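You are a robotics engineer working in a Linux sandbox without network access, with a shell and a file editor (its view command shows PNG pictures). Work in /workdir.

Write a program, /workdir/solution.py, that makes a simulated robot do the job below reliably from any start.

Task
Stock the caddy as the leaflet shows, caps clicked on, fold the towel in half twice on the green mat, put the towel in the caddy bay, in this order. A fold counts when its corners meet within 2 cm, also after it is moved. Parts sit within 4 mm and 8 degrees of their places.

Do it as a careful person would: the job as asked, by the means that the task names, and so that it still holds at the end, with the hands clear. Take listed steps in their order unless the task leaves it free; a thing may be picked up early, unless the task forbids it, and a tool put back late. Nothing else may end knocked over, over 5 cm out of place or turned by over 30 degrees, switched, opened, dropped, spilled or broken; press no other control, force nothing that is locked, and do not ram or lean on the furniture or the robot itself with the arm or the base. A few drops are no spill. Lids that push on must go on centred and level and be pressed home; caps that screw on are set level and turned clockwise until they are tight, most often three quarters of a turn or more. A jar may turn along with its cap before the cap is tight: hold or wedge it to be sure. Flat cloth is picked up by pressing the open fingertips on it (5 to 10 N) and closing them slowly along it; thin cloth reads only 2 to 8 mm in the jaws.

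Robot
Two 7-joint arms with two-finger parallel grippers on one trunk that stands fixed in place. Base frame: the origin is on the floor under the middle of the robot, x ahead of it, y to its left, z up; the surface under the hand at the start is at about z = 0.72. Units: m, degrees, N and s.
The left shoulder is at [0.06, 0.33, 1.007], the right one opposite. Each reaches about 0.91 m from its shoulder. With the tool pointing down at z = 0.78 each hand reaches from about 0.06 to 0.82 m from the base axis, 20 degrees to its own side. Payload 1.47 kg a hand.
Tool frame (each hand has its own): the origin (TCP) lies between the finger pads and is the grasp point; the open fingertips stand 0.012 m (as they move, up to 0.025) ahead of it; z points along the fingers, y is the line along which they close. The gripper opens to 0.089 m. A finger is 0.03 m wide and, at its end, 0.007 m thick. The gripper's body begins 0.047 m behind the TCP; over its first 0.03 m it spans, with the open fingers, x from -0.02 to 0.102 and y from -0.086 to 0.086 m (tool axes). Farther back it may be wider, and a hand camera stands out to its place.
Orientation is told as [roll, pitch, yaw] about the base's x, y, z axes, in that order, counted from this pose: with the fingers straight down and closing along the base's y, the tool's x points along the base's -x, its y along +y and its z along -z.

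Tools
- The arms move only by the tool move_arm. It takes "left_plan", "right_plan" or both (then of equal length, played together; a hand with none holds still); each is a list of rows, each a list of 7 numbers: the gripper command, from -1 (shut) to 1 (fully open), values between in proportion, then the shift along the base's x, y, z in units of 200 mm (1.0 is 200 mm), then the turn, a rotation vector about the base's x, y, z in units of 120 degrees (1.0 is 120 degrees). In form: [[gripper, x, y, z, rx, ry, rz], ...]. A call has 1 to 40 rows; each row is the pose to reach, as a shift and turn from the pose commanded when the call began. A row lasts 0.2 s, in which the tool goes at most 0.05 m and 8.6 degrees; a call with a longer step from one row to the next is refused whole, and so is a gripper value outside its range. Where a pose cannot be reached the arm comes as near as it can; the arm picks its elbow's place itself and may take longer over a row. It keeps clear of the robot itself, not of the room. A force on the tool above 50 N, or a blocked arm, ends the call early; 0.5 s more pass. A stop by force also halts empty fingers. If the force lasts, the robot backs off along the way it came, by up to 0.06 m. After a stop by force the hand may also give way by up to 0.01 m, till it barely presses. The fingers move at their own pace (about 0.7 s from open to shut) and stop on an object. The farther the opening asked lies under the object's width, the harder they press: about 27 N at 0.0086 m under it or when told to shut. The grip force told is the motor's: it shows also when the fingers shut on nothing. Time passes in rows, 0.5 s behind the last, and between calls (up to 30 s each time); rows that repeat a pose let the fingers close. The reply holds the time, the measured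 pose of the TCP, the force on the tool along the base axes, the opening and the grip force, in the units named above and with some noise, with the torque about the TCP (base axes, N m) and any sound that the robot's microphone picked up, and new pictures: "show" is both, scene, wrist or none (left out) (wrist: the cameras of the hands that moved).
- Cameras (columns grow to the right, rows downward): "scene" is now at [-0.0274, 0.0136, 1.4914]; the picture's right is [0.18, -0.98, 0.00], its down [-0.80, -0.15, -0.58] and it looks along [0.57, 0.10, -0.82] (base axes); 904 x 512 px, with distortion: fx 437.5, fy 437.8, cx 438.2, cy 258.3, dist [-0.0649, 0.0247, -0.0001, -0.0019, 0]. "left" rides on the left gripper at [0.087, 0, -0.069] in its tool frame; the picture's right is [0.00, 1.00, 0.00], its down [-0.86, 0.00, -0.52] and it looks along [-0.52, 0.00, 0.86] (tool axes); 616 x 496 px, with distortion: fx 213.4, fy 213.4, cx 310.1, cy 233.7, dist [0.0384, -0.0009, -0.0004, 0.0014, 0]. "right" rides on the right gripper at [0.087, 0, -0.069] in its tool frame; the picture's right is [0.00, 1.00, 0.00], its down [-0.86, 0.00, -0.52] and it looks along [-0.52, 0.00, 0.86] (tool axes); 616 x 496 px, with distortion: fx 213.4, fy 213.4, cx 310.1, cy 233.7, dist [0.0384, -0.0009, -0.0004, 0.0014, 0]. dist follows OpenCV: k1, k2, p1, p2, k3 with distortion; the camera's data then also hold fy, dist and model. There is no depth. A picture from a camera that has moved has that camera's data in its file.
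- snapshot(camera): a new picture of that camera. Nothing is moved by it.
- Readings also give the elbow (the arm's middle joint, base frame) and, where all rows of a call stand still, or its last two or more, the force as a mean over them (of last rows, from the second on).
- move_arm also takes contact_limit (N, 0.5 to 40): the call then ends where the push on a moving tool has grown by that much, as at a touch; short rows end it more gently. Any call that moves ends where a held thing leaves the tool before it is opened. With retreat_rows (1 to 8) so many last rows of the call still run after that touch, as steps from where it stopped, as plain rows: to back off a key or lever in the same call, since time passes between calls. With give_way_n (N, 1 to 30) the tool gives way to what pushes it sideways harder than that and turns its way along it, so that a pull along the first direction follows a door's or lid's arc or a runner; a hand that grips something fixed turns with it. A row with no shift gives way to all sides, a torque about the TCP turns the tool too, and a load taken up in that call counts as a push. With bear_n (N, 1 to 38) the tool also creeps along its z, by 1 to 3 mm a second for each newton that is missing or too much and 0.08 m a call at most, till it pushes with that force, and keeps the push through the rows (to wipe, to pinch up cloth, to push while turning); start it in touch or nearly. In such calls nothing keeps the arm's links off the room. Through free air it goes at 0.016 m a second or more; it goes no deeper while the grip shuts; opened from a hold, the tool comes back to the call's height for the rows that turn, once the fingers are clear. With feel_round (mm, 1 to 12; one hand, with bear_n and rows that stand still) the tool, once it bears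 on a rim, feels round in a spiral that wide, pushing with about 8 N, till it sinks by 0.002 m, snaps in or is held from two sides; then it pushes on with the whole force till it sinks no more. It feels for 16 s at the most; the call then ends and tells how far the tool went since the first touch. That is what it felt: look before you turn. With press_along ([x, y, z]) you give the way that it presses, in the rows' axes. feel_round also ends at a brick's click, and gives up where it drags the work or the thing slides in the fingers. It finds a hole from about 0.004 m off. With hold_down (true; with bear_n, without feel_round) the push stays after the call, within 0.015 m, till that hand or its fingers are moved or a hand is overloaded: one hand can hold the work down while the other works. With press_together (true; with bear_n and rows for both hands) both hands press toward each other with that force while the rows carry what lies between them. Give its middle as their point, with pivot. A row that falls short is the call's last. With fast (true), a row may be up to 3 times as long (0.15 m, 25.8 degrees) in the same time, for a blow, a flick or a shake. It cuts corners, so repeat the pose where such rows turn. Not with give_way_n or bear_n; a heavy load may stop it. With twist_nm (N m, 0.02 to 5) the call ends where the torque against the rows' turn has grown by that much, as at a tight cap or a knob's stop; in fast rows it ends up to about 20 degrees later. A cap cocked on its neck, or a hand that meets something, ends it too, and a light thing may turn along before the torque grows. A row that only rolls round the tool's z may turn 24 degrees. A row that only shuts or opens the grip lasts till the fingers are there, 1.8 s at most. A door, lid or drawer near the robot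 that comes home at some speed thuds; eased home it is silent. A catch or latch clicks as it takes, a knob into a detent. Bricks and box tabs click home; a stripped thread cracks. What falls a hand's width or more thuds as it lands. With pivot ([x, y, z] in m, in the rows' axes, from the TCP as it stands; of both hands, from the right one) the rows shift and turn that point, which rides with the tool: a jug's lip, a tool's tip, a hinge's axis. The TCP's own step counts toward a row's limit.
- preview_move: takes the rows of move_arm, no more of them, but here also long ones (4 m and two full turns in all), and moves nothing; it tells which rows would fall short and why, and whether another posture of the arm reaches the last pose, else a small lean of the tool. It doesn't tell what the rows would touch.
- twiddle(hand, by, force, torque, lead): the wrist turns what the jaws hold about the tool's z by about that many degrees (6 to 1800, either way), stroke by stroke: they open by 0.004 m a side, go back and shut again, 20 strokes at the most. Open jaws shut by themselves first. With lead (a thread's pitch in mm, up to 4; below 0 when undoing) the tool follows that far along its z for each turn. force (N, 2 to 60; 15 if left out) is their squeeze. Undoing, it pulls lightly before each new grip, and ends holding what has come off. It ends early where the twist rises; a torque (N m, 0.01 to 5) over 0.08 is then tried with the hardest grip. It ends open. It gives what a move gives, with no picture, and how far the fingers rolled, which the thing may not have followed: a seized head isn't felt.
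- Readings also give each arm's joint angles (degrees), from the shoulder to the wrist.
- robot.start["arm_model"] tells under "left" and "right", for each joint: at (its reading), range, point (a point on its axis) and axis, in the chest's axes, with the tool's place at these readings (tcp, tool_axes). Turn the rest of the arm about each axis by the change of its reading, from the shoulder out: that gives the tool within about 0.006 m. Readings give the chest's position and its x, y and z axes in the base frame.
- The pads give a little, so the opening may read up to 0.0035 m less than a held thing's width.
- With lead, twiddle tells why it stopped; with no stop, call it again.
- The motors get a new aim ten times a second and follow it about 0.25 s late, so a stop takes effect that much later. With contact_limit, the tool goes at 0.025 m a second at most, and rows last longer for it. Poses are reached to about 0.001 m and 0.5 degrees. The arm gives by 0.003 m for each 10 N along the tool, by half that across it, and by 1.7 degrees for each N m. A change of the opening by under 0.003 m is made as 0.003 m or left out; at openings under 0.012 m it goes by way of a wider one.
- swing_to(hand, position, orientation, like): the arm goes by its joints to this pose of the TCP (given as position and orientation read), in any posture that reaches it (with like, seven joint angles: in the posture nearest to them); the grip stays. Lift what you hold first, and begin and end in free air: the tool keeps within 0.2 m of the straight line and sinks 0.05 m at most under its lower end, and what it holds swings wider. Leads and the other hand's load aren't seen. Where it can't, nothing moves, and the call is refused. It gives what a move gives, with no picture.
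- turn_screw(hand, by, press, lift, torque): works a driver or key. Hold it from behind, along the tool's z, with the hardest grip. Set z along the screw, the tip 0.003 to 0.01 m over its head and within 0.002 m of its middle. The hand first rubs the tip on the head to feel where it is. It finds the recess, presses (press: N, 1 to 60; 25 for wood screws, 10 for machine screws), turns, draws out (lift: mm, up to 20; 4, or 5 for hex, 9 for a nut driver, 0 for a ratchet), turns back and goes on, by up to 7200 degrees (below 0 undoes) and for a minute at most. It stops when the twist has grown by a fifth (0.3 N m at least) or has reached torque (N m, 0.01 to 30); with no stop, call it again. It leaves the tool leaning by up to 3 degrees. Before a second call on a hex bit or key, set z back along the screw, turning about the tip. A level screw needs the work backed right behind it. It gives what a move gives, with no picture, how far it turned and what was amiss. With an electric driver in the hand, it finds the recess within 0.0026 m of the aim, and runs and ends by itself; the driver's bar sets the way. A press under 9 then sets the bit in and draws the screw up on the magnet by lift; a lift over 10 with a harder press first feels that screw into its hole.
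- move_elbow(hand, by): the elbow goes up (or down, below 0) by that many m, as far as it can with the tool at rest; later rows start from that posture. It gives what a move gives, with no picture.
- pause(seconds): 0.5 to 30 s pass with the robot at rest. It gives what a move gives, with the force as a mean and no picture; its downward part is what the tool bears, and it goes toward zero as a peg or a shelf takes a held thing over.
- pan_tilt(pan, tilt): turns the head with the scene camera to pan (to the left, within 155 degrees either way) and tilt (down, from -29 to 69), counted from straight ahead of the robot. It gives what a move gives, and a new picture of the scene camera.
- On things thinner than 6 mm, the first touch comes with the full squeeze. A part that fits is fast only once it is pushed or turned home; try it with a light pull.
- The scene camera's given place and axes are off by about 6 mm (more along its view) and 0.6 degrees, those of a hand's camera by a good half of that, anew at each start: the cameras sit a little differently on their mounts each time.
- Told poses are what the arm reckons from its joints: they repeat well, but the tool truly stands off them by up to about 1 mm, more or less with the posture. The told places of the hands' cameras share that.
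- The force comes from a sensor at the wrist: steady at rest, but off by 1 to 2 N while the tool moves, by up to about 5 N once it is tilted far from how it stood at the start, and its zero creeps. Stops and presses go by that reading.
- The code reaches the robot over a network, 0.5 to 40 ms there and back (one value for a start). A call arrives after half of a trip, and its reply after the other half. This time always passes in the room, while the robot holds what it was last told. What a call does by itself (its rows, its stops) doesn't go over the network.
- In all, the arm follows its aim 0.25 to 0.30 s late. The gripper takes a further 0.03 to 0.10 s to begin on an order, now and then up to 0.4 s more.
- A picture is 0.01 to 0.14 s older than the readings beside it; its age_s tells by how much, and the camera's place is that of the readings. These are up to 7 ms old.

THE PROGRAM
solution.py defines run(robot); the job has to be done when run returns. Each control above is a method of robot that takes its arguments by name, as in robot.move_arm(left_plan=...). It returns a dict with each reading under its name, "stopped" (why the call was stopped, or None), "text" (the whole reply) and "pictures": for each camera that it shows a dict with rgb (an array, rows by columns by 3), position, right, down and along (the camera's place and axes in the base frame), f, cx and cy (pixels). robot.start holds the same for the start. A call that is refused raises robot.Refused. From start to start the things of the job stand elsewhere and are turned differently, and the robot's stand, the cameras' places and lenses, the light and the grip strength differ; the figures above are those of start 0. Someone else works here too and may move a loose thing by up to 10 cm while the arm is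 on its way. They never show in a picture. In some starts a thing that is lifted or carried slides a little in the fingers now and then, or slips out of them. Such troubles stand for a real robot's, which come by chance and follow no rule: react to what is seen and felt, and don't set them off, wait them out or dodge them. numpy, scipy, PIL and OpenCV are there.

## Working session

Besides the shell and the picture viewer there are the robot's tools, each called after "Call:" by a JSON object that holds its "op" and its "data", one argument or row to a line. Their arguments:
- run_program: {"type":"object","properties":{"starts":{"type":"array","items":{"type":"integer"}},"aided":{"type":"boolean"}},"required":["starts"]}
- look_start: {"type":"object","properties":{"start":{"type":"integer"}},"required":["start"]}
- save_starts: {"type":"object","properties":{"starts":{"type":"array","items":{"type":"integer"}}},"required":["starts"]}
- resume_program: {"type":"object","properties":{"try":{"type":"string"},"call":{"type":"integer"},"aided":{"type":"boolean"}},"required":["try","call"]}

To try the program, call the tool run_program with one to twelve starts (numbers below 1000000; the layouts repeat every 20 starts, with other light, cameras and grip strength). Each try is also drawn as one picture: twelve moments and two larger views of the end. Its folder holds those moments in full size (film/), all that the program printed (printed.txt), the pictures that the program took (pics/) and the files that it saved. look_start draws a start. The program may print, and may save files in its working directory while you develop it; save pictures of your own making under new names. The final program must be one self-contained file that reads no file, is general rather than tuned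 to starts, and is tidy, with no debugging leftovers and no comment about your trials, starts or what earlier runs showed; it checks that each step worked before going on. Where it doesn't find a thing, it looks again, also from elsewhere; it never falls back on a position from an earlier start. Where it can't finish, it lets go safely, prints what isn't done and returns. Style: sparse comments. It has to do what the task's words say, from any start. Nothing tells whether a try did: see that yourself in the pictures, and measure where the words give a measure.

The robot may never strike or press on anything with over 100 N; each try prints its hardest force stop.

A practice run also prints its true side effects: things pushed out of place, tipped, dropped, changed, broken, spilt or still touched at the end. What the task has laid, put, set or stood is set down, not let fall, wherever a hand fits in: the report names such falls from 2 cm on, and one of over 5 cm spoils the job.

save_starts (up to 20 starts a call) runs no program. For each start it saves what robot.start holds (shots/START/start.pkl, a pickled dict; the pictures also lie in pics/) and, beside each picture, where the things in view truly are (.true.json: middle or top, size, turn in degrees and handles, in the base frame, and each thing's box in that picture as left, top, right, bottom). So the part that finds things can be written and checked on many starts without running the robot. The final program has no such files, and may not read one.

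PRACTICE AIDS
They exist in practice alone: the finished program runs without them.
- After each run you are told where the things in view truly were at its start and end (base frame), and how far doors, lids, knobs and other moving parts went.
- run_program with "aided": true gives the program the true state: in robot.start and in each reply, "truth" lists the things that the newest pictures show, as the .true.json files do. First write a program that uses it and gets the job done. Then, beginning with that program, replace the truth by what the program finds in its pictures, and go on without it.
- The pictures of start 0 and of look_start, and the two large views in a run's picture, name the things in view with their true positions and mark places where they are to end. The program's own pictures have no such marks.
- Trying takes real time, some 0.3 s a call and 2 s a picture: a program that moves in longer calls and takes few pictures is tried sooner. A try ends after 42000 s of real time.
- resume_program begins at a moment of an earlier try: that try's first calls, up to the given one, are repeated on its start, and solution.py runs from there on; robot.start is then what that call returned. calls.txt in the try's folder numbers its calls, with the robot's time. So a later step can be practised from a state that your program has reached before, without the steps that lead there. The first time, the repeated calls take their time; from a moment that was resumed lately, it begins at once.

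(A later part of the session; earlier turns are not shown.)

Call:
{"op": "run_program", "data": {
  "starts": [421,426,427,428,429,432,433,434,435,436,438,439],
  "aided": true
}}

```text
start 421: the program ran to its end; ended at 739 s after 428 calls; force stops 0; side effects: none; picture: runs/058_start421/film.png
truly, at the start (base frame, m): cleaning caddy middle [0.688, -0.146, 0.738], turned -92.0 degrees; air duster can middle [0.489, 0.053, 0.8], turned -48.0 degrees; wipes pot middle [0.478, -0.197, 0.761], turned 5.0 degrees; blue spray bottle middle [0.466, -0.106, 0.772], turned 170.0 degrees; green spray bottle middle [0.515, -0.035, 0.772], turned 105.0 degrees; swab tube middle [0.454, -0.033, 0.759], turned -104.0 degrees; keyboard brush middle [0.376, -0.101, 0.76], turned -109.0 degrees; label remover bottle middle [0.381, 0.051, 0.757], turned -56.0 degrees; blue spray cap middle [0.405, -0.231, 0.733], turned 77.0 degrees; green spray cap middle [0.384, -0.161, 0.733], turned -41.0 degrees; red spray cap middle [0.402, -0.306, 0.733], turned -13.0 degrees; teal pot lid middle [0.52, -0.3, 0.728], turned -87.0 degrees; towel middle [0.614, 0.317, 0.738], its own corners [[0.626, 0.364, 0.723], [0.71, 0.255, 0.723], [0.718, 0.245, 0.723], [0.47, 0.278, 0.723]], 31% lying open; green mat top [0.61, 0.3, 0.722], turned -90.0 degrees; caddy bay top [0.69, -0.076, 0.725], turned -92.0 degrees
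truly, at the end (base frame, m): cleaning caddy middle [0.688, -0.146, 0.738], turned -92.0 degrees; air duster can middle [0.759, -0.217, 0.805], turned -48.0 degrees; wipes pot middle [0.754, -0.288, 0.766], turned 5.0 degrees; blue spray bottle middle [0.686, -0.215, 0.777], turned 170.0 degrees; green spray bottle middle [0.684, -0.285, 0.777], turned 105.0 degrees; swab tube middle [0.617, -0.202, 0.764], turned -104.0 degrees; keyboard brush middle [0.615, -0.246, 0.765], turned -109.0 degrees; label remover bottle middle [0.613, -0.292, 0.762], turned -59.0 degrees; blue spray cap middle [0.686, -0.215, 0.821], turned 78.0 degrees; green spray cap middle [0.684, -0.285, 0.821], turned -41.0 degrees; red spray cap middle [0.759, -0.217, 0.878], turned -43.0 degrees; teal pot lid middle [0.754, -0.288, 0.804], turned -72.0 degrees; towel middle [0.663, -0.101, 0.732], its own corners [[0.599, -0.173, 0.726], [0.603, -0.174, 0.737], [0.594, -0.169, 0.737], [0.593, -0.173, 0.726]], 23% lying open; green mat top [0.61, 0.3, 0.722], turned -90.0 degrees; caddy bay top [0.691, -0.076, 0.725], turned -92.0 degrees

start 426: the program ran to its end; ended at 645 s after 354 calls; force stops 0; side effects: kit towel is still touched; picture: runs/058_start426/film.png
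truly, at the start (base frame, m): cleaning caddy middle [0.735, -0.253, 0.738], turned -86.0 degrees; air duster can middle [0.465, -0.091, 0.8], turned 73.0 degrees; wipes pot middle [0.559, -0.374, 0.761], turned -7.0 degrees; blue spray bottle middle [0.554, -0.262, 0.772], turned -156.0 degrees; green spray bottle middle [0.55, -0.121, 0.772], turned -168.0 degrees; swab tube middle [0.481, -0.355, 0.759], turned -14.0 degrees; keyboard brush middle [0.423, -0.186, 0.76], turned -38.0 degrees; label remover bottle middle [0.487, -0.176, 0.757], turned -178.0 degrees; blue spray cap middle [0.555, -0.185, 0.733], turned 131.0 degrees; green spray cap middle [0.489, -0.267, 0.733], turned -48.0 degrees; red spray cap middle [0.446, -0.414, 0.733], turned -52.0 degrees; teal pot lid middle [0.557, -0.458, 0.728], turned -10.0 degrees; towel middle [0.63, 0.098, 0.74], its own corners [[0.65, 0.141, 0.723], [0.716, 0.068, 0.752], [0.704, 0.002, 0.723], [0.507, 0.107, 0.723]], 29% lying open; caddy bay top [0.729, -0.184, 0.725], turned -86.0 degrees
truly, at the end (base frame, m): cleaning caddy middle [0.735, -0.253, 0.738], turned -86.0 degrees; air duster can middle [0.811, -0.316, 0.805], turned 73.0 degrees; wipes pot middle [0.817, -0.387, 0.766], turned -7.0 degrees; blue spray bottle middle [0.741, -0.322, 0.777], turned -156.0 degrees; green spray bottle middle [0.746, -0.392, 0.777], turned -168.0 degrees; swab tube middle [0.669, -0.315, 0.764], turned -14.0 degrees; keyboard brush middle [0.673, -0.361, 0.765], turned -38.0 degrees; label remover bottle middle [0.677, -0.408, 0.762], turned -178.0 degrees; blue spray cap middle [0.741, -0.322, 0.821], turned 101.0 degrees; green spray cap middle [0.746, -0.392, 0.821], turned -47.0 degrees; red spray cap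 middle [0.811, -0.316, 0.878], turned -53.0 degrees; teal pot lid middle [0.817, -0.387, 0.804], turned -10.0 degrees; towel middle [0.585, 0.238, 0.728], its own corners [[0.805, 0.321, 0.723], [0.557, 0.313, 0.723], [0.411, 0.111, 0.755], [0.498, 0.32, 0.735]], 49% lying open; green mat top [0.66, 0.15, 0.722], turned -90.0 degrees; caddy bay top [0.73, -0.184, 0.725], turned -86.0 degrees
Looking again: the blue cap is not where it was.

start 427: the program ran to its end; ended at 697 s after 387 calls; force stops 0; side effects: none; picture: runs/058_start427/film.png
truly, at the start (base frame, m): cleaning caddy middle [0.694, -0.186, 0.738], turned -93.0 degrees; air duster can middle [0.514, -0.045, 0.8], turned -14.0 degrees; wipes pot middle [0.498, -0.289, 0.761], turned -5.0 degrees; blue spray bottle middle [0.427, -0.218, 0.772], turned 80.0 degrees; green spray bottle middle [0.452, -0.132, 0.772], turned 78.0 degrees; swab tube middle [0.519, -0.204, 0.759], turned 115.0 degrees; keyboard brush middle [0.381, -0.153, 0.76], turned -125.0 degrees; label remover bottle middle [0.42, 0.007, 0.757], turned 17.0 degrees; blue spray cap middle [0.43, -0.053, 0.733], turned -65.0 degrees; green spray cap middle [0.379, -0.075, 0.733], turned 72.0 degrees; red spray cap middle [0.4, -0.333, 0.733], turned -71.0 degrees; teal pot lid middle [0.5, -0.373, 0.728], turned 121.0 degrees; towel middle [0.593, 0.273, 0.74], its own corners [[0.629, 0.301, 0.723], [0.66, 0.211, 0.732], [0.618, 0.168, 0.723], [0.485, 0.355, 0.723]], 29% lying open; green mat top [0.61, 0.25, 0.722], turned -90.0 degrees; caddy bay top [0.698, -0.116, 0.725], turned -93.0 degrees
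truly, at the end (base frame, m): cleaning caddy middle [0.694, -0.186, 0.738], turned -93.0 degrees; air duster can middle [0.764, -0.258, 0.805], turned -14.0 degrees; wipes pot middle [0.758, -0.329, 0.766], turned -5.0 degrees; blue spray bottle middle [0.691, -0.255, 0.777], turned 80.0 degrees; green spray bottle middle [0.688, -0.325, 0.777], turned 80.0 degrees; swab tube middle [0.621, -0.239, 0.764], turned 115.0 degrees; keyboard brush middle [0.619, -0.286, 0.765], turned -126.0 degrees; label remover bottle middle [0.617, -0.332, 0.762], turned 17.0 degrees; blue spray cap middle [0.691, -0.255, 0.821], turned -81.0 degrees; green spray cap middle [0.688, -0.325, 0.821], turned 63.0 degrees; red spray cap middle [0.764, -0.258, 0.878], turned -103.0 degrees; teal pot lid middle [0.758, -0.329, 0.804], turned 121.0 degrees; towel middle [0.694, -0.117, 0.732], its own corners [[0.624, -0.199, 0.726], [0.627, -0.195, 0.732], [0.62, -0.191, 0.729], [0.62, -0.197, 0.727]], 25% lying open; green mat top [0.61, 0.25, 0.722], turned -90.0 degrees; caddy bay top [0.698, -0.116, 0.725], turned -93.0 degrees

start 428: the program ran to its end; ended at 685 s after 393 calls; force stops 0; side effects: none; picture: runs/058_start428/film.png
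truly, at the start (base frame, m): cleaning caddy middle [0.638, -0.165, 0.738], turned -88.0 degrees; air duster can middle [0.377, 0.002, 0.8], turned 124.0 degrees; wipes pot middle [0.443, -0.32, 0.761], turned -26.0 degrees; blue spray bottle middle [0.433, -0.203, 0.772], turned 13.0 degrees; green spray bottle middle [0.388, -0.142, 0.772], turned -102.0 degrees; swab tube middle [0.328, -0.196, 0.759], turned 0.0 degrees; keyboard brush middle [0.343, -0.383, 0.76], turned -32.0 degrees; label remover bottle middle [0.464, -0.116, 0.757], turned -108.0 degrees; blue spray cap middle [0.468, -0.065, 0.733], turned -107.0 degrees; green spray cap middle [0.326, -0.141, 0.733], turned -110.0 degrees; red spray cap middle [0.469, 0.011, 0.733], turned -165.0 degrees; teal pot lid middle [0.35, -0.312, 0.728], turned -27.0 degrees; towel middle [0.502, 0.231, 0.74], its own corners [[0.535, 0.274, 0.723], [0.56, 0.139, 0.723], [0.549, 0.127, 0.723], [0.354, 0.28, 0.723]], 31% lying open; green mat top [0.56, 0.25, 0.722], turned -90.0 degrees; caddy bay top [0.635, -0.095, 0.725], turned -88.0 degrees
truly, at the end (base frame, m): cleaning caddy middle [0.638, -0.165, 0.738], turned -88.0 degrees; air duster can middle [0.713, -0.23, 0.805], turned 124.0 degrees; wipes pot middle [0.714, -0.301, 0.766], turned -27.0 degrees; blue spray bottle middle [0.64, -0.234, 0.777], turned 12.0 degrees; green spray bottle middle [0.644, -0.304, 0.777], turned -102.0 degrees; swab tube middle [0.569, -0.224, 0.764], turned 1.0 degrees; keyboard brush middle [0.571, -0.27, 0.765], turned -31.0 degrees; label remover bottle middle [0.575, -0.316, 0.762], turned -108.0 degrees; blue spray cap middle [0.64, -0.234, 0.821], turned -137.0 degrees; green spray cap middle [0.644,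 -0.304, 0.821], turned -140.0 degrees; red spray cap middle [0.713, -0.23, 0.878], turned -165.0 degrees; teal pot lid middle [0.714, -0.301, 0.804], turned -28.0 degrees; towel middle [0.609, -0.102, 0.733], its own corners [[0.543, -0.187, 0.726], [0.55, -0.186, 0.736], [0.54, -0.177, 0.734], [0.537, -0.175, 0.726]], 24% lying open; green mat top [0.56, 0.25, 0.722], turned -90.0 degrees; caddy bay top [0.635, -0.095, 0.725], turned -88.0 degrees

start 429: the program ran to its end; ended at 630 s after 347 calls; force stops 0; side effects: kit towel is still touched; picture: runs/058_start429/film.png
truly, at the start (base frame, m): cleaning caddy middle [0.631, -0.169, 0.738], turned 88.0 degrees; air duster can middle [0.461, 0.017, 0.8], turned -13.0 degrees; wipes pot middle [0.429, -0.263, 0.761], turned 1.0 degrees; blue spray bottle middle [0.391, -0.149, 0.772], turned -78.0 degrees; green spray bottle middle [0.466, -0.053, 0.772], turned -83.0 degrees; swab tube middle [0.394, -0.005, 0.759], turned -16.0 degrees; keyboard brush middle [0.354, -0.305, 0.76], turned -98.0 degrees; label remover bottle middle [0.354, -0.091, 0.757], turned -143.0 degrees; blue spray cap middle [0.481, -0.135, 0.733], turned 1.0 degrees; green spray cap middle [0.336, -0.21, 0.733], turned 55.0 degrees; red spray cap middle [0.321, -0.372, 0.733], turned -138.0 degrees; teal pot lid middle [0.445, -0.343, 0.728], turned -147.0 degrees; towel middle [0.544, 0.229, 0.745], its own corners [[0.581, 0.255, 0.723], [0.578, 0.144, 0.744], [0.582, 0.116, 0.725], [0.492, 0.307, 0.79]], 21% lying open; caddy bay top [0.629, -0.239, 0.725], turned 88.0 degrees
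truly, at the end (base frame, m): cleaning caddy middle [0.631, -0.169, 0.738], turned 88.0 degrees; air duster can middle [0.563, -0.098, 0.805], turned -14.0 degrees; wipes pot middle [0.563, -0.029, 0.766], turned 2.0 degrees; green spray bottle middle [0.636, -0.03, 0.777], turned -84.0 degrees; swab tube middle [0.704, -0.115, 0.764], turned -16.0 degrees; keyboard brush middle [0.705, -0.068, 0.765], turned -98.0 degrees; label remover bottle middle [0.707, -0.023, 0.762], turned -144.0 degrees; blue spray cap middle [0.634, -0.1, 0.821], turned -1.0 degrees; green spray cap middle [0.636, -0.03, 0.821], turned 57.0 degrees; red spray cap middle [0.563, -0.098, 0.878], turned -152.0 degrees; teal pot lid middle [0.563, -0.029, 0.804], turned -148.0 degrees; towel middle [0.506, 0.233, 0.728], its own corners [[0.622, 0.033, 0.73], [0.432, 0.162, 0.732], [0.392, 0.397, 0.761], [0.636, 0.36, 0.723]], 75% lying open; green mat top [0.56, 0.25, 0.722], turned -90.0 degrees; caddy bay top [0.629, -0.239, 0.725], turned 88.0 degrees

start 432: the program ran to its end; ended at 711 s after 404 calls; force stops 0; side effects: none; picture: runs/058_start432/film.png
truly, at the start (base frame, m): cleaning caddy middle [0.65, -0.2, 0.738], turned -85.0 degrees; air duster can middle [0.464, -0.005, 0.8], turned -154.0 degrees; wipes pot middle [0.425, -0.223, 0.761], turned -12.0 degrees; blue spray bottle middle [0.443, -0.156, 0.772], turned -9.0 degrees; green spray bottle middle [0.48, -0.083, 0.772], turned -9.0 degrees; swab tube middle [0.375, -0.118, 0.759], turned -109.0 degrees; keyboard brush middle [0.33, -0.292, 0.76], turned 82.0 degrees; label remover bottle middle [0.333, 0.013, 0.757], turned -9.0 degrees; blue spray cap middle [0.346, -0.228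, 0.733], turned -134.0 degrees; green spray cap middle [0.454, -0.383, 0.733], turned -100.0 degrees; red spray cap middle [0.364, -0.357, 0.733], turned 141.0 degrees; teal pot lid middle [0.44, -0.325, 0.728], turned -91.0 degrees; towel middle [0.57, 0.203, 0.74], its own corners [[0.581, 0.252, 0.723], [0.667, 0.16, 0.742], [0.664, 0.137, 0.735], [0.424, 0.193, 0.723]], 31% lying open; green mat top [0.56, 0.25, 0.722], turned -90.0 degrees; caddy bay top [0.644, -0.13, 0.725], turned -85.0 degrees
truly, at the end (base frame, m): cleaning caddy middle [0.65, -0.2, 0.738], turned -86.0 degrees; air duster can middle [0.728, -0.263, 0.805], turned -154.0 degrees; wipes pot middle [0.731, -0.333, 0.766], turned -10.0 degrees; blue spray bottle middle [0.655, -0.269, 0.777], turned -9.0 degrees; green spray bottle middle [0.66, -0.338, 0.777], turned -10.0 degrees; swab tube middle [0.584, -0.261, 0.764], turned -109.0 degrees; keyboard brush middle [0.588, -0.308, 0.765], turned 82.0 degrees; label remover bottle middle [0.592, -0.354, 0.762], turned -9.0 degrees; blue spray cap middle [0.655, -0.269, 0.821], turned -133.0 degrees; green spray cap middle [0.66, -0.338, 0.821], turned -99.0 degrees; red spray cap middle [0.728, -0.263, 0.878], turned 79.0 degrees; teal pot lid middle [0.731, -0.333, 0.804], turned -106.0 degrees; towel middle [0.663, -0.128, 0.742], its own corners [[0.591, -0.231, 0.734], [0.821, -0.081, 0.755], [0.584, -0.214, 0.754], [0.6, -0.224, 0.733]], 24% lying open; green mat top [0.56, 0.25, 0.722], turned -90.0 degrees; caddy bay top [0.644, -0.13, 0.725], turned -86.0 degrees

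start 433: the program ran to its end; ended at 733 s after 421 calls; force stops 0; side effects: none; picture: runs/058_start433/film.png
truly, at the start (base frame, m): cleaning caddy middle [0.634, -0.146, 0.738], turned -94.0 degrees; air duster can middle [0.444, -0.011, 0.8], turned 3.0 degrees; wipes pot middle [0.362, -0.263, 0.761], turned 24.0 degrees; blue spray bottle middle [0.445, -0.165, 0.772], turned -106.0 degrees; green spray bottle middle [0.421, -0.078, 0.772], turned 6.0 degrees; swab tube middle [0.353, -0.198, 0.759], turned -89.0 degrees; keyboard brush middle [0.333, -0.377, 0.76], turned -17.0 degrees; label remover bottle middle [0.372, -0.145, 0.757], turned -133.0 degrees; blue spray cap middle [0.329, -0.051, 0.733], turned 127.0 degrees; green spray cap middle [0.431, -0.305, 0.733], turned 142.0 degrees; red spray cap middle [0.623, -0.375, 0.733], turned 69.0 degrees; teal pot lid middle [0.442, -0.37, 0.728], turned -8.0 degrees; towel middle [0.499, 0.234, 0.74], its own corners [[0.534, 0.28, 0.723], [0.575, 0.186, 0.735], [0.515, 0.141, 0.723], [0.366, 0.26, 0.723]], 30% lying open; green mat top [0.56, 0.25, 0.722], turned -90.0 degrees; caddy bay top [0.639, -0.076, 0.725], turned -94.0 degrees
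truly, at the end (base frame, m): cleaning caddy middle [0.634, -0.146, 0.738], turned -94.0 degrees; air duster can middle [0.701, -0.221, 0.805], turned 4.0 degrees; wipes pot middle [0.694, -0.291, 0.766], turned -6.0 degrees; blue spray bottle middle [0.629, -0.214, 0.777], turned -107.0 degrees; green spray bottle middle [0.624, -0.285, 0.777], turned 6.0 degrees; swab tube middle [0.56, -0.197, 0.764], turned -88.0 degrees; keyboard brush middle [0.556, -0.244, 0.765], turned -16.0 degrees; label remover bottle middle [0.553, -0.29, 0.762], turned -148.0 degrees; blue spray cap middle [0.629, -0.214, 0.821], turned 128.0 degrees; green spray cap middle [0.624, -0.285, 0.821], turned 142.0 degrees; red spray cap middle [0.701, -0.221, 0.878], turned 61.0 degrees; teal pot lid middle [0.694, -0.291, 0.804], turned -8.0 degrees; towel middle [0.617, -0.09, 0.732], its own corners [[0.533, -0.159, 0.728], [0.542, -0.155, 0.733], [0.534, -0.15, 0.732], [0.531, -0.152, 0.727]], 25% lying open; green mat top [0.56, 0.25, 0.722], turned -90.0 degrees; caddy bay top [0.639, -0.077, 0.725], turned -94.0 degrees

start 434: the program ran to its end; ended at 705 s after 386 calls; force stops 0; side effects: none; picture: runs/058_start434/film.png
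truly, at the start (base frame, m): cleaning caddy middle [0.702, -0.304, 0.738], turned -87.0 degrees; air duster can middle [0.508, -0.107, 0.8], turned -18.0 degrees; wipes pot middle [0.464, -0.347, 0.761], turned -8.0 degrees; blue spray bottle middle [0.478, -0.254, 0.772], turned 46.0 degrees; green spray bottle middle [0.525, -0.189, 0.772], turned -12.0 degrees; swab tube middle [0.405, -0.098, 0.759], turned -36.0 degrees; keyboard brush middle [0.404, -0.481, 0.76], turned -95.0 degrees; label remover bottle middle [0.387, -0.222, 0.757], turned -91.0 degrees; blue spray cap middle [0.468, -0.181, 0.733], turned -152.0 degrees; green spray cap middle [0.395, -0.277, 0.733], turned -98.0 degrees; red spray cap middle [0.391, -0.342, 0.733], turned 101.0 degrees; teal pot lid middle [0.489, -0.443, 0.728], turned -171.0 degrees; towel middle [0.568, 0.113, 0.741], its own corners [[0.582, 0.162, 0.723], [0.657, 0.074, 0.753], [0.656, 0.046, 0.723], [0.425, 0.087, 0.723]], 29% lying open; caddy bay top [0.698, -0.234, 0.725], turned -87.0 degrees
truly, at the end (base frame, m): cleaning caddy middle [0.702, -0.304, 0.738], turned -87.0 degrees; air duster can middle [0.778, -0.37, 0.805], turned -18.0 degrees; wipes pot middle [0.781, -0.44, 0.766], turned -8.0 degrees; blue spray bottle middle [0.706, -0.373, 0.777], turned 46.0 degrees; green spray bottle middle [0.709, -0.443, 0.777], turned -5.0 degrees; swab tube middle [0.634, -0.364, 0.764], turned -36.0 degrees; keyboard brush middle [0.637, -0.411, 0.765], turned -96.0 degrees; label remover bottle middle [0.638, -0.456, 0.762], turned -91.0 degrees; blue spray cap middle [0.706, -0.373, 0.821], turned -152.0 degrees; green spray cap middle [0.709, -0.443, 0.821], turned -149.0 degrees; red spray cap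 middle [0.778, -0.37, 0.878], turned 55.0 degrees; teal pot lid middle [0.781, -0.44, 0.804], turned -171.0 degrees; towel middle [0.7, -0.248, 0.732], its own corners [[0.627, -0.329, 0.727], [0.632, -0.322, 0.734], [0.624, -0.317, 0.733], [0.623, -0.322, 0.727]], 25% lying open; green mat top [0.61, 0.15, 0.722], turned -90.0 degrees; caddy bay top [0.698, -0.234, 0.725], turned -87.0 degrees

start 435: the program ran to its end; ended at 726 s after 401 calls; force stops 0; side effects: none; picture: runs/058_start435/film.png
truly, at the start (base frame, m): cleaning caddy middle [0.651, -0.126, 0.738], turned -92.0 degrees; air duster can middle [0.465, -0.022, 0.8], turned -8.0 degrees; wipes pot middle [0.413, -0.218, 0.761], turned 5.0 degrees; blue spray bottle middle [0.478, -0.119, 0.772], turned -7.0 degrees; green spray bottle middle [0.485, 0.048, 0.772], turned 103.0 degrees; swab tube middle [0.422, -0.13, 0.759], turned -150.0 degrees; keyboard brush middle [0.372, 0.018, 0.76], turned -93.0 degrees; label remover bottle middle [0.386, -0.075, 0.757], turned -169.0 degrees; blue spray cap middle [0.335, -0.034, 0.733], turned 3.0 degrees; green spray cap middle [0.365, -0.155, 0.733], turned -125.0 degrees; red spray cap middle [0.341, -0.326, 0.733], turned -68.0 degrees; teal pot lid middle [0.42, -0.298, 0.728], turned 41.0 degrees; towel middle [0.565, 0.334, 0.741], its own corners [[0.599, 0.368, 0.723], [0.631, 0.27, 0.746], [0.583, 0.212, 0.723], [0.521, 0.312, 0.761]], 25% lying open; green mat top [0.56, 0.3, 0.722], turned -90.0 degrees; caddy bay top [0.655, -0.056, 0.725], turned -92.0 degrees
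truly, at the end (base frame, m): cleaning caddy middle [0.651, -0.127, 0.738], turned -93.0 degrees; air duster can middle [0.721, -0.199, 0.805], turned -8.0 degrees; wipes pot middle [0.717, -0.269, 0.766], turned 5.0 degrees; blue spray bottle middle [0.649, -0.195, 0.777], turned -7.0 degrees; green spray bottle middle [0.646, -0.266, 0.777], turned 103.0 degrees; swab tube middle [0.58, -0.181, 0.764], turned -150.0 degrees; keyboard brush middle [0.577, -0.227, 0.765], turned -93.0 degrees; label remover bottle middle [0.576, -0.273, 0.762], turned -169.0 degrees; blue spray cap middle [0.649, -0.195, 0.821], turned 2.0 degrees; green spray cap middle [0.646, -0.266, 0.821], turned -127.0 degrees; red spray cap middle [0.721, -0.199, 0.878], turned -69.0 degrees; teal pot lid middle [0.717, -0.269, 0.804], turned 40.0 degrees; towel middle [0.643, -0.074, 0.731], its own corners [[0.577, -0.153, 0.727], [0.582, -0.143, 0.734], [0.573, -0.147, 0.73], [0.572, -0.152, 0.729]], 25% lying open; green mat top [0.56, 0.3, 0.722], turned -90.0 degrees; caddy bay top [0.655, -0.057, 0.725], turned -93.0 degrees

start 436: the program ran to its end; ended at 694 s after 406 calls; force stops 0; side effects: none; picture: runs/058_start436/film.png
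truly, at the start (base frame, m): cleaning caddy middle [0.655, -0.183, 0.738], turned -89.0 degrees; air duster can middle [0.473, -0.005, 0.8], turned -114.0 degrees; wipes pot middle [0.481, -0.254, 0.761], turned 14.0 degrees; blue spray bottle middle [0.495, -0.162, 0.772], turned -4.0 degrees; green spray bottle middle [0.496, -0.101, 0.772], turned 2.0 degrees; swab tube middle [0.378, -0.283, 0.759], turned -52.0 degrees; keyboard brush middle [0.435, -0.137, 0.76], turned -14.0 degrees; label remover bottle middle [0.398, -0.062, 0.757], turned 54.0 degrees; blue spray cap middle [0.331, -0.064, 0.733], turned 138.0 degrees; green spray cap middle [0.4, -0.197, 0.733], turned -119.0 degrees; red spray cap middle [0.346, -0.354, 0.733], turned -4.0 degrees; teal pot lid middle [0.475, -0.349, 0.728], turned 23.0 degrees; towel middle [0.546, 0.236, 0.741], its own corners [[0.585, 0.266, 0.723], [0.586, 0.156, 0.735], [0.564, 0.111, 0.723], [0.458, 0.296, 0.723]], 30% lying open; green mat top [0.56, 0.25, 0.722], turned -90.0 degrees; caddy bay top [0.653, -0.113, 0.725], turned -89.0 degrees
truly, at the end (base frame, m): cleaning caddy middle [0.655, -0.183, 0.738], turned -89.0 degrees; air duster can middle [0.729, -0.251, 0.805], turned -125.0 degrees; wipes pot middle [0.728, -0.321, 0.766], turned 15.0 degrees; blue spray bottle middle [0.657, -0.252, 0.777], turned -4.0 degrees; green spray bottle middle [0.658, -0.322, 0.777], turned -43.0 degrees; swab tube middle [0.586, -0.242, 0.764], turned -52.0 degrees; keyboard brush middle [0.587, -0.289, 0.765], turned -14.0 degrees; label remover bottle middle [0.588, -0.334, 0.762], turned 51.0 degrees; blue spray cap middle [0.657, -0.252, 0.821], turned 137.0 degrees; green spray cap middle [0.658,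 -0.322, 0.821], turned -119.0 degrees; red spray cap middle [0.729, -0.251, 0.878], turned -91.0 degrees; teal pot lid middle [0.728, -0.321, 0.804], turned 24.0 degrees; towel middle [0.643, -0.13, 0.731], its own corners [[0.57, -0.206, 0.733], [0.574, -0.213, 0.731], [0.579, -0.215, 0.73], [0.578, -0.21, 0.735]], 25% lying open; green mat top [0.56, 0.25, 0.722], turned -90.0 degrees; caddy bay top [0.653, -0.114, 0.725], turned -89.0 degrees
Looking again: the can slipped out.

start 438: the program ran to its end; ended at 689 s after 383 calls; force stops 0; side effects: none; picture: runs/058_start438/film.png
truly, at the start (base frame, m): cleaning caddy middle [0.634, -0.146, 0.738], turned -91.0 degrees; air duster can middle [0.434, -0.009, 0.8], turned 8.0 degrees; wipes pot middle [0.388, -0.179, 0.761], turned 2.0 degrees; blue spray bottle middle [0.45, -0.16, 0.772], turned -5.0 degrees; green spray bottle middle [0.465, -0.092, 0.772], turned 104.0 degrees; swab tube middle [0.323, -0.145, 0.759], turned -115.0 degrees; keyboard brush middle [0.378, -0.253, 0.76], turned 62.0 degrees; label remover bottle middle [0.343, 0.007, 0.757], turned 145.0 degrees; blue spray cap middle [0.405, -0.097, 0.733], turned 50.0 degrees; green spray cap middle [0.306, -0.245, 0.733], turned -175.0 degrees; red spray cap middle [0.369, -0.311, 0.733], turned -113.0 degrees; teal pot lid middle [0.44, -0.32, 0.728], turned 102.0 degrees; towel middle [0.564, 0.293, 0.741], its own corners [[0.566, 0.339, 0.723], [0.655, 0.287, 0.743], [0.652, 0.234, 0.723], [0.421, 0.245, 0.723]], 30% lying open; green mat top [0.56, 0.25, 0.722], turned -90.0 degrees; caddy bay top [0.635, -0.076, 0.725], turned -91.0 degrees; leaflet middle [0.919, -0.148, 0.853], turned -99.0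 degrees
truly, at the end (base frame, m): cleaning caddy middle [0.634, -0.146, 0.738], turned -91.0 degrees; air duster can middle [0.706, -0.216, 0.805], turned 8.0 degrees; wipes pot middle [0.703, -0.286, 0.766], turned 4.0 degrees; blue spray bottle middle [0.633, -0.215, 0.777], turned -5.0 degrees; green spray bottle middle [0.631, -0.286, 0.777], turned 90.0 degrees; swab tube middle [0.562, -0.202, 0.764], turned -115.0 degrees; keyboard brush middle [0.561, -0.249, 0.765], turned 62.0 degrees; label remover bottle middle [0.562, -0.294, 0.762], turned 145.0 degrees; blue spray cap middle [0.633, -0.215, 0.821], turned 51.0 degrees; green spray cap middle [0.631, -0.286, 0.821], turned -176.0 degrees; red spray cap middle [0.706, -0.216, 0.878], turned -176.0 degrees; teal pot lid middle [0.703, -0.286, 0.804], turned 102.0 degrees; towel middle [0.631, -0.078, 0.732], its own corners [[0.562, -0.164, 0.73], [0.568, -0.16, 0.733], [0.56, -0.152, 0.73], [0.558, -0.154, 0.728]], 25% lying open; green mat top [0.56, 0.25, 0.722], turned -90.0 degrees; caddy bay top [0.635, -0.076, 0.725], turned -91.0 degrees

start 439: the program ran to its end; ended at 785 s after 434 calls; force stops 1, the hardest at 50 N; side effects: none; picture: runs/058_start439/film.png
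truly, at the start (base frame, m): cleaning caddy middle [0.647, -0.253, 0.738], turned -89.0 degrees; air duster can middle [0.46, -0.055, 0.8], turned 56.0 degrees; wipes pot middle [0.337, -0.151, 0.761], turned 153.0 degrees; blue spray bottle middle [0.489, -0.211, 0.772], turned -110.0 degrees; green spray bottle middle [0.476, -0.145, 0.772], turned 121.0 degrees; swab tube middle [0.316, -0.037, 0.759], turned -100.0 degrees; keyboard brush middle [0.461, -0.277, 0.76], turned 74.0 degrees; label remover bottle middle [0.387, -0.038, 0.757], turned -179.0 degrees; blue spray cap middle [0.413, -0.213, 0.733], turned 82.0 degrees; green spray cap middle [0.386, -0.329, 0.733], turned -17.0 degrees; red spray cap middle [0.36, -0.228, 0.733], turned 87.0 degrees; teal pot lid middle [0.435, -0.399, 0.728], turned -18.0 degrees; towel middle [0.548, 0.145, 0.741], its own corners [[0.59, 0.175, 0.723], [0.579, 0.069, 0.739], [0.569, 0.044, 0.723], [0.427, 0.208, 0.723]], 29% lying open; green mat top [0.56, 0.2, 0.722], turned -90.0 degrees; caddy bay top [0.646, -0.183, 0.725], turned -89.0 degrees
truly, at the end (base frame, m): cleaning caddy middle [0.647, -0.254, 0.738], turned -89.0 degrees; air duster can middle [0.72, -0.32, 0.805], turned 57.0 degrees; wipes pot middle [0.72, -0.391, 0.766], turned 156.0 degrees; blue spray bottle middle [0.648, -0.322, 0.777], turned -109.0 degrees; green spray bottle middle [0.649, -0.392, 0.777], turned 92.0 degrees; swab tube middle [0.577, -0.311, 0.764], turned -97.0 degrees; keyboard brush middle [0.578, -0.358, 0.765], turned 73.0 degrees; label remover bottle middle [0.58, -0.404, 0.762], turned -178.0 degrees; blue spray cap middle [0.648, -0.322, 0.821], turned 61.0 degrees; green spray cap middle [0.649, -0.392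, 0.821], turned -12.0 degrees; red spray cap middle [0.72, -0.32, 0.878], turned 87.0 degrees; teal pot lid middle [0.72, -0.391, 0.804], turned -19.0 degrees; towel middle [0.645, -0.185, 0.733], its own corners [[0.578, -0.27, 0.729], [0.583, -0.266, 0.732], [0.577, -0.26, 0.732], [0.576, -0.264, 0.731]], 25% lying open; green mat top [0.56, 0.2, 0.722], turned -90.0 degrees; caddy bay top [0.646, -0.184, 0.725], turned -89.0 degrees
Looking again: the pot slipped out.
```

```bash
cd /workdir; for s in 421 427 428 432 433 434 435 436 438 439; do echo "=== $s"; grep -E "STOCKED|STEP|EVEN|SQUARE|DONE|FLAT|FLAW|MISSED|FAIL|MOVED.*caddy|!!|^ *M (flipped|kclamp|released|free)" runs/058_start$s/log.txt | cut -c1-150; done; for d in runs/058_start*; do echo "$d $(stat -c %y $d/log.txt | cut -c12-19) $(stat -c %w $d/log.txt | cut -c12-19)"; done
```

```text
=== 421
STOCKED 314.4
STEP 358.8 loose
   !! 368.7 ['stopped in row 2 (left hand): the held thing left the tool; the commanded pose is now the measured one'] [[-29, 21, 27, 139, -110, 8, 10
   !! 427.2 ['stopped in row 2 (right hand): the held thing left the tool; the commanded pose is now the measured one'] [[56, 45, -3, 98, -22, 14, 39]
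STEP 496.9 loose
STEP 535.2 strip
   EVEN 543.5 seen [29, -3] -14 true [[28, -12], [-2, -15]] z [-5, 2, 2, 1]
   EVEN 555.4 seen [9, 5] -7 true [[7, -3], [3, -8]] z [2, 3, 1, 1]
   EVEN 567.3 seen [5, 5] -2 true [[3, 2], [3, -1]] z [3, 3, 1, 1]
  M free 614.2 max 9 plies [[1, 1], [-1, 2], [3, -1]] z [1, 3, 8, 9] K1-tip [7, -42, -89] 0.0136
STEP 618.8 packet
   SQUARE 623.5 plies [[1, 1], [-1, 2], [3, -1]] z [1, 3, 8, 9] max 9 seen top [3, -2] corner [-2, -2] lowest [-2, -2]
  M flipped 669.8 max 15 plies [[3, 3], [0, 4], [-8, 2]] z [-2, -1, -16, -11] K1-tip [121, -61, -18] 0.0037
  M kclamp 685.8 max 12 plies [[1, 5], [0, 5], [-6, -3]] z [7, 6, 5, 3] K1-tip [31, -5, 6] 0.0044
  M released 704.9 max 15 plies [[3, 7], [7, 8], [13, -1]] z [5, 4, 11, 11] K1-tip [-28, 0, -98] 0.0205
STEP 708.5 stowed
   SQUARE 715.0 plies [[-2, 7], [0, 11], [11, 8]] z [5, 4, 11, 11] max 15 seen top [10, 11] corner [-2, -3] lowest [-2, -3]
   SQUARE 723.7 plies [[-4, 4], [-1, 8], [10, 3]] z [4, 4, 12, 12] max 16 seen top [11, 5] corner [-3, -3] lowest [-3, -3]
   SQUARE 732.5 plies [[-6, 1], [-5, 4], [4, -1]] z [4, 4, 15, 15] max 15 seen top [4, 5] corner [-7, -1] lowest [-7, -1]
DONE 732.5
=== 427
STOCKED 319.3
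STEP 362.4 loose
   !! 403.6 ['stopped in row 2 (left hand): the held thing left the tool; the commanded pose is now the measured one'] [[13, 17, 6, 139, -74, 21, 118]
STEP 501.1 loose
STEP 543.8 strip
   EVEN 551.2 seen [-3, 2] 3 true [[-5, 4], [0, 8]] z [2, 1, 1, 1]
   EVEN 564.0 seen [5, 2] 1 true [[0, 3], [0, 6]] z [2, 2, 0, 1]
  M free 608.1 max 7 plies [[-3, -1], [-4, 0], [-4, -2]] z [1, 3, 4, 7] K1-tip [14, -42, -89] 0.0137
STEP 612.4 packet
   SQUARE 615.9 plies [[-3, -1], [-4, -1], [-4, -3]] z [1, 3, 4, 7] max 7 seen top [-4, -3] corner [-6, -3] lowest [-4, -3]
  M flipped 641.1 max 14 plies [[6, -1], [5, 3], [0, -1]] z [-2, -4, -15, -14] K1-tip [118, -65, -18] 0.0043
  M kclamp 661.5 max 8 plies [[4, 5], [3, 7], [2, 1]] z [5, 4, 3, 1] K1-tip [27, -5, 4] 0.006
  M released 679.3 max 9 plies [[-1, 4], [3, 8], [5, 1]] z [4, 5, 7, 10] K1-tip [-19, -3, -99] 0.0199
STEP 684.0 stowed
   SQUARE 690.3 plies [[-4, 2], [-4, 8], [3, 4]] z [4, 5, 7, 10] max 9 seen top [4, 5] corner [-4, -1] lowest [-4, -1]
DONE 690.3
=== 428
STOCKED 293.8
STEP 337.6 loose
   !! 407.0 ['stopped in row 2 (right hand): the held thing left the tool; the commanded pose is now the measured one'] [[56, 36, -6, 117, -29, 4, 41]
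STEP 475.2 loose
STEP 520.0 strip
   EVEN 527.4 seen [14, -3] -9 true [[10, -7], [-5, -9]] z [0, 3, 1, 1]
   EVEN 538.9 seen [9, 6] -5 true [[5, 0], [2, -5]] z [2, 4, 1, 2]
  M free 583.6 max 10 plies [[4, 3], [-1, 3], [4, -2]] z [1, 3, 9, 10] K1-tip [11, -44, -89] 0.0136
STEP 587.6 packet
   SQUARE 591.8 plies [[4, 3], [-1, 3], [4, -2]] z [1, 3, 9, 10] max 10 seen top [7, -4] corner [-2, -4] lowest [-2, 0]
  M flipped 613.0 max 24 plies [[4, 8], [2, 7], [-10, -3]] z [6, 2, -13, -13] K1-tip [120, -71, -10] 0.0036
  M kclamp 634.2 max 18 plies [[-3, 12], [-2, 9], [-2, -6]] z [6, 4, 4, 3] K1-tip [27, -5, 5] 0.0044
  M released 651.7 max 20 plies [[4, 12], [5, 9], [6, -4]] z [4, 4, 13, 15] K1-tip [-21, -3, -99] 0.0204
STEP 656.2 stowed
   SQUARE 662.6 plies [[-7, 11], [-4, 10], [7, 2]] z [4, 4, 13, 15] max 20 seen top [8, 2] corner [-7, -1] lowest [-7, -1]
   SQUARE 670.9 plies [[-5, 12], [-4, 11], [7, 2]] z [4, 4, 13, 14] max 19 seen top [8, 2] corner [-6, 0] lowest [-6, 0]
   SQUARE 678.7 plies [[-5, 12], [-3, 10], [7, 1]] z [4, 4, 12, 14] max 20 seen top [7, 1] corner [-5, -1] lowest [-5, -1]
DONE 678.7
=== 432
STOCKED 286.8
STEP 331.8 loose
STEP 483.3 loose
STEP 521.6 strip
   EVEN 528.9 seen [24, 2] -13 true [[13, -12], [-4, -11]] z [-9, 4, 1, 5]
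   EVEN 541.8 seen [9, 3] -2 true [[-2, -7], [0, 0]] z [2, 3, 1, 1]
  M free 587.8 max 19 plies [[16, -5], [-3, -4], [16, -6]] z [3, 2, 6, 5] K1-tip [12, -37, -87] 0.0136
STEP 591.9 packet
   SQUARE 596.8 plies [[16, -6], [-3, -4], [16, -7]] z [3, 2, 6, 5] max 19 seen top [16, -7] corner [-3, -7] lowest [-3, -6]
   SQUARE 606.3 plies [[16, -6], [-2, -4], [12, -4]] z [3, 2, 6, 6] max 18 seen top [13, -4] corner [-2, -6] lowest [-2, -6]
   SQUARE 614.3 plies [[16, -7], [-5, -4], [8, -4]] z [3, 2, 6, 6] max 21 seen top [9, -6] corner [-5, -6] lowest [-2, -6]
  M flipped 661.1 max 54 plies [[-13, -8], [2, 12], [-31, -17]] z [13, 2, -35, -3] K1-tip [122, -53, -3] 0.0041
  M kclamp 686.7 max 43 plies [[-8, -6], [-36, 14], [-14, -23]] z [4, 2, -1, -2] K1-tip [30, -8, 3] 0.0051
  M released 705.9 max 275 plies [[11, -3], [10, 16], [256, -99]] z [12, 11, 32, 33] K1-tip [-22, -15, -91] 0.0201
STEP 711.1 stowed
FAILED time spoilt
=== 433
STOCKED 318.9
STEP 361.1 loose
   !! 371.7 ['stopped in row 8 (left hand): the held thing left the tool; the commanded pose is now the measured one'] [[-18, 1, 30, 163, -8, 10, 9]]
STEP 505.9 loose
STEP 545.2 strip
   EVEN 552.6 seen [-3, -3] -2 true [[-3, -4], [-8, -3]] z [-2, 4, -2, 1]
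   EVEN 564.8 seen [4, -11] -2 true [[2, -2], [-3, -3]] z [-1, 3, -2, 1]
   EVEN 576.1 seen [5, 10] -2 true [[2, -2], [9, 0]] z [-1, 2, -2, 1]
   EVEN 587.2 seen [5, 7] -1 true [[2, -1], [5, 0]] z [2, 3, 1, 1]
  M free 628.3 max 11 plies [[0, 2], [1, -2], [3, -2]] z [1, 3, 9, 11] K1-tip [8, -39, -89] 0.0135
STEP 632.3 packet
   SQUARE 635.8 plies [[0, 2], [1, -2], [3, -2]] z [1, 3, 9, 11] max 11 seen top [6, -3] corner [-1, -3] lowest [-2, -2]
  M flipped 656.9 max 16 plies [[4, 3], [4, 3], [-3, -2]] z [8, 4, -7, -7] K1-tip [129, -68, -8] 0.004
  M kclamp 677.7 max 8 plies [[1, 6], [1, 6], [0, -2]] z [6, 5, 4, 3] K1-tip [25, -3, 5] 0.0043
  M released 696.9 max 13 plies [[4, 8], [7, 7], [9, -2]] z [6, 5, 10, 12] K1-tip [-22, 1, -97] 0.0205
STEP 700.6 stowed
   SQUARE 707.9 plies [[-5, 7], [-2, 10], [7, 7]] z [6, 5, 10, 12] max 13 seen top [8, 7] corner [-6, 0] lowest [-6, 0]
   SQUARE 716.9 plies [[-3, 6], [-2, 9], [7, 6]] z [6, 5, 10, 11] max 12 seen top [8, 6] corner [-6, -1] lowest [-6, -1]
   SQUARE 726.0 plies [[-3, 6], [-1, 9], [8, 6]] z [6, 5, 10, 11] max 13 seen top [9, 6] corner [-5, -1] lowest [-5, -1]
DONE 726.0
=== 434
STOCKED 322.9
STEP 368.0 loose
STEP 512.7 loose
STEP 556.8 strip
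   EVEN 562.9 seen [6, -3] 0 true [[1, -1], [-3, 1]] z [-3, 2, -5, 1]
   EVEN 574.5 seen [7, 5] -2 true [[2, 0], [4, 1]] z [-3, 2, -4, 2]
  M free 616.4 max 5 plies [[-2, 3], [-3, 1], [-1, 0]] z [1, 2, 5, 6] K1-tip [9, -40, -89] 0.0136
STEP 620.8 packet
   SQUARE 625.9 plies [[-2, 3], [-3, 1], [-1, 0]] z [1, 2, 5, 6] max 5 seen top [0, 0] corner [-3, 0] lowest [-2, -1]
  M flipped 648.3 max 18 plies [[5, 2], [3, 5], [-3, 1]] z [3, 3, -14, -13] K1-tip [121, -68, -13] 0.0041
  M kclamp 669.3 max 8 plies [[1, 6], [0, 8], [-1, 1]] z [6, 5, 4, 3] K1-tip [28, -7, 5] 0.0043
  M released 687.5 max 14 plies [[3, 7], [8, 10], [9, 0]] z [5, 5, 11, 12] K1-tip [-27, -1, -98] 0.0203
STEP 692.8 stowed
   SQUARE 698.9 plies [[-4, 7], [-3, 12], [5, 7]] z [5, 5, 11, 12] max 14 seen top [6, 7] corner [-4, -1] lowest [-4, -1]
DONE 698.9
=== 435
STOCKED 335.0
STEP 379.7 loose
STEP 532.5 loose
STEP 577.1 strip
   EVEN 585.3 seen [14, -3] -2 true [[5, 2], [-1, 2]] z [14, 7, 7, 5]
   EVEN 597.2 seen [2, 7] -1 true [[2, 3], [6, 3]] z [14, 5, 6, 5]
  M free 636.6 max 10 plies [[-2, 4], [0, -1], [0, 5]] z [1, 4, 4, 10] K1-tip [9, -42, -89] 0.0137
STEP 640.7 packet
   SQUARE 644.1 plies [[-2, 4], [0, -1], [0, 5]] z [1, 4, 4, 10] max 10 seen top [-2, 5] corner [-3, -4] lowest [-3, 0]
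  M flipped 665.9 max 14 plies [[6, 5], [7, 6], [2, 11]] z [0, -6, -8, -9] K1-tip [122, -70, -16] 0.0039
  M kclamp 682.6 max 12 plies [[0, 8], [-2, 10], [-8, 8]] z [6, 6, 4, 3] K1-tip [30, -6, 5] 0.0045
  M released 700.3 max 21 plies [[2, 8], [7, 12], [17, 11]] z [6, 7, 8, 11] K1-tip [-28, -4, -97] 0.0204
STEP 703.9 stowed
   SQUARE 710.4 plies [[-4, 7], [-3, 13], [6, 20]] z [6, 7, 8, 11] max 21 seen top [4, 9] corner [-3, -5] lowest [-3, -5]
   SQUARE 719.3 plies [[-5, 1], [-3, 6], [6, 9]] z [5, 7, 8, 12] max 14 seen top [6, 2] corner [-5, -6] lowest [-5, -6]
DONE 719.3
=== 436
   !! 67.6 ['stopped in row 16 (right hand): the held thing left the tool; the commanded pose is now the measured one'] [[-22, 14, 42, 128, -47, 14, 4
MISSED the can slipped out
STOCKED 316.6
STEP 358.8 loose
   !! 428.4 ['stopped in row 3 (right hand): the held thing left the tool; the commanded pose is now the measured one'] [[46, 34, -3, 119, -26, 2, 31]
STEP 491.2 loose
STEP 530.7 strip
   EVEN 538.1 seen [-3, -3] -5 true [[2, -4], [0, -4]] z [2, 3, 1, 2]
   EVEN 550.0 seen [7, 7] -4 true [[8, -1], [5, -4]] z [3, 5, 1, 2]
  M free 588.5 max 16 plies [[4, 3], [2, 0], [4, -1]] z [2, 5, 11, 17] K1-tip [8, -41, -88] 0.0136
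STEP 592.5 packet
   SQUARE 595.9 plies [[3, 4], [2, 0], [4, -1]] z [2, 5, 11, 17] max 16 seen top [4, -3] corner [-1, -3] lowest [1, -3]
  M flipped 616.4 max 21 plies [[3, 7], [8, 14], [-1, 8]] z [3, -1, -9, -16] K1-tip [124, -73, -13] 0.0038
  M kclamp 641.4 max 18 plies [[-3, 8], [-4, 18], [-7, 6]] z [6, 4, 3, 1] K1-tip [28, -8, 5] 0.0056
  M released 659.0 max 19 plies [[7, 8], [9, 16], [12, 8]] z [8, 6, 11, 15] K1-tip [-22, -4, -95] 0.0196
STEP 662.7 stowed
   SQUARE 669.7 plies [[-2, 10], [-7, 17], [1, 14]] z [8, 6, 11, 15] max 19 seen top [1, 14] corner [-7, 0] lowest [-7, 0]
   SQUARE 679.0 plies [[-2, 9], [-7, 16], [2, 12]] z [8, 6, 10, 13] max 18 seen top [1, 12] corner [-7, -1] lowest [-7, -1]
   SQUARE 687.2 plies [[-5, 2], [-9, 9], [-1, 5]] z [8, 9, 11, 13] max 13 seen top [-2, 5] corner [-10, 0] lowest [-10, 0]
DONE 687.2
=== 438
STOCKED 300.1
STEP 343.9 loose
STEP 492.4 loose
STEP 530.4 strip
   EVEN 538.6 seen [31, -3] -16 true [[30, -15], [-3, -16]] z [-2, 4, 2, 6]
   EVEN 550.4 seen [9, 6] -4 true [[8, -2], [2, -4]] z [3, 8, 2, 7]
  M free 597.2 max 8 plies [[4, 3], [0, 5], [4, -1]] z [4, 6, 6, 8] K1-tip [8, -43, -86] 0.0137
STEP 601.2 packet
   SQUARE 606.2 plies [[4, 3], [0, 5], [4, -1]] z [4, 6, 6, 8] max 8 seen top [4, -3] corner [-2, -3] lowest [-1, -2]
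  M flipped 632.5 max 14 plies [[4, 6], [3, 5], [-3, -4]] z [-1, 1, -5, -6] K1-tip [118, -70, -17] 0.0039
  M kclamp 653.4 max 11 plies [[-3, 8], [-4, 7], [-1, -4]] z [6, 5, 4, 4] K1-tip [26, -5, 5] 0.0045
  M released 671.2 max 13 plies [[5, 10], [8, 9], [7, -2]] z [8, 6, 8, 11] K1-tip [-23, -3, -95] 0.0204
STEP 675.5 stowed
   SQUARE 681.9 plies [[-3, 10], [-1, 12], [6, 4]] z [8, 6, 8, 11] max 13 seen top [7, 5] corner [-3, -1] lowest [-3, -1]
DONE 681.9
=== 439
   !! 61.9 ['stopped in row 24 (right hand): the force on the tool passed its limit at 50 N (the readings are from after the stop); the commanded pose
MISSED the pot slipped out
   !! 65.2 ['heard: thud'] [[-28, -17, 13, 136, 4, 61, -63]]
STOCKED 371.8
STEP 415.5 loose
STEP 562.6 loose
STEP 601.0 strip
   EVEN 608.0 seen [13, -3] -24 true [[13, -10], [-29, -11]] z [-1, 34, 1, 18]
   EVEN 619.8 seen [3, -11] -3 true [[0, 11], [0, 10]] z [4, 12, 6, 8]
   EVEN 631.1 seen [3, 13] 13 true [[1, 13], [13, 13]] z [3, 11, 7, 10]
   EVEN 642.0 seen [8, 9] 0 true [[6, 2], [5, 4]] z [5, 11, 3, 9]
  M free 686.6 max 6 plies [[1, 1], [-1, 4], [0, -2]] z [4, 6, 6, 7] K1-tip [14, -42, -86] 0.0135
STEP 690.7 packet
   SQUARE 695.8 plies [[1, 1], [-2, 4], [0, -2]] z [4, 6, 6, 7] max 6 seen top [0, -3] corner [-4, -3] lowest [-6, -2]
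  M flipped 722.7 max 12 plies [[2, 2], [3, 4], [-2, -3]] z [4, -3, -7, -8] K1-tip [117, -72, -12] 0.0045
  M kclamp 747.8 max 7 plies [[0, 4], [-2, 7], [-1, 0]] z [5, 4, 3, 2] K1-tip [26, -5, 4] 0.0055
  M released 765.7 max 10 plies [[3, 5], [7, 7], [6, -1]] z [7, 9, 10, 10] K1-tip [-18, -3, -96] 0.02
STEP 772.3 stowed
   SQUARE 778.5 plies [[-2, 6], [-1, 10], [5, 4]] z [7, 9, 10, 10] max 10 seen top [6, 4] corner [-1, 0] lowest [-1, 0]
DONE 778.5
runs/058_start421 22:44:18 21:26:46
runs/058_start426 22:38:07 21:27:13
runs/058_start427 22:35:50 21:27:11
runs/058_start428 22:35:01 21:27:09
runs/058_start429 22:37:14 21:27:16
runs/058_start432 22:43:21 21:26:44
runs/058_start433 22:42:18 21:26:46
runs/058_start434 22:37:38 21:26:43
runs/058_start435 22:41:50 21:26:46
runs/058_start436 22:34:47 21:27:12
runs/058_start438 22:37:01 21:26:44
runs/058_start439 22:43:31 21:27:11
```

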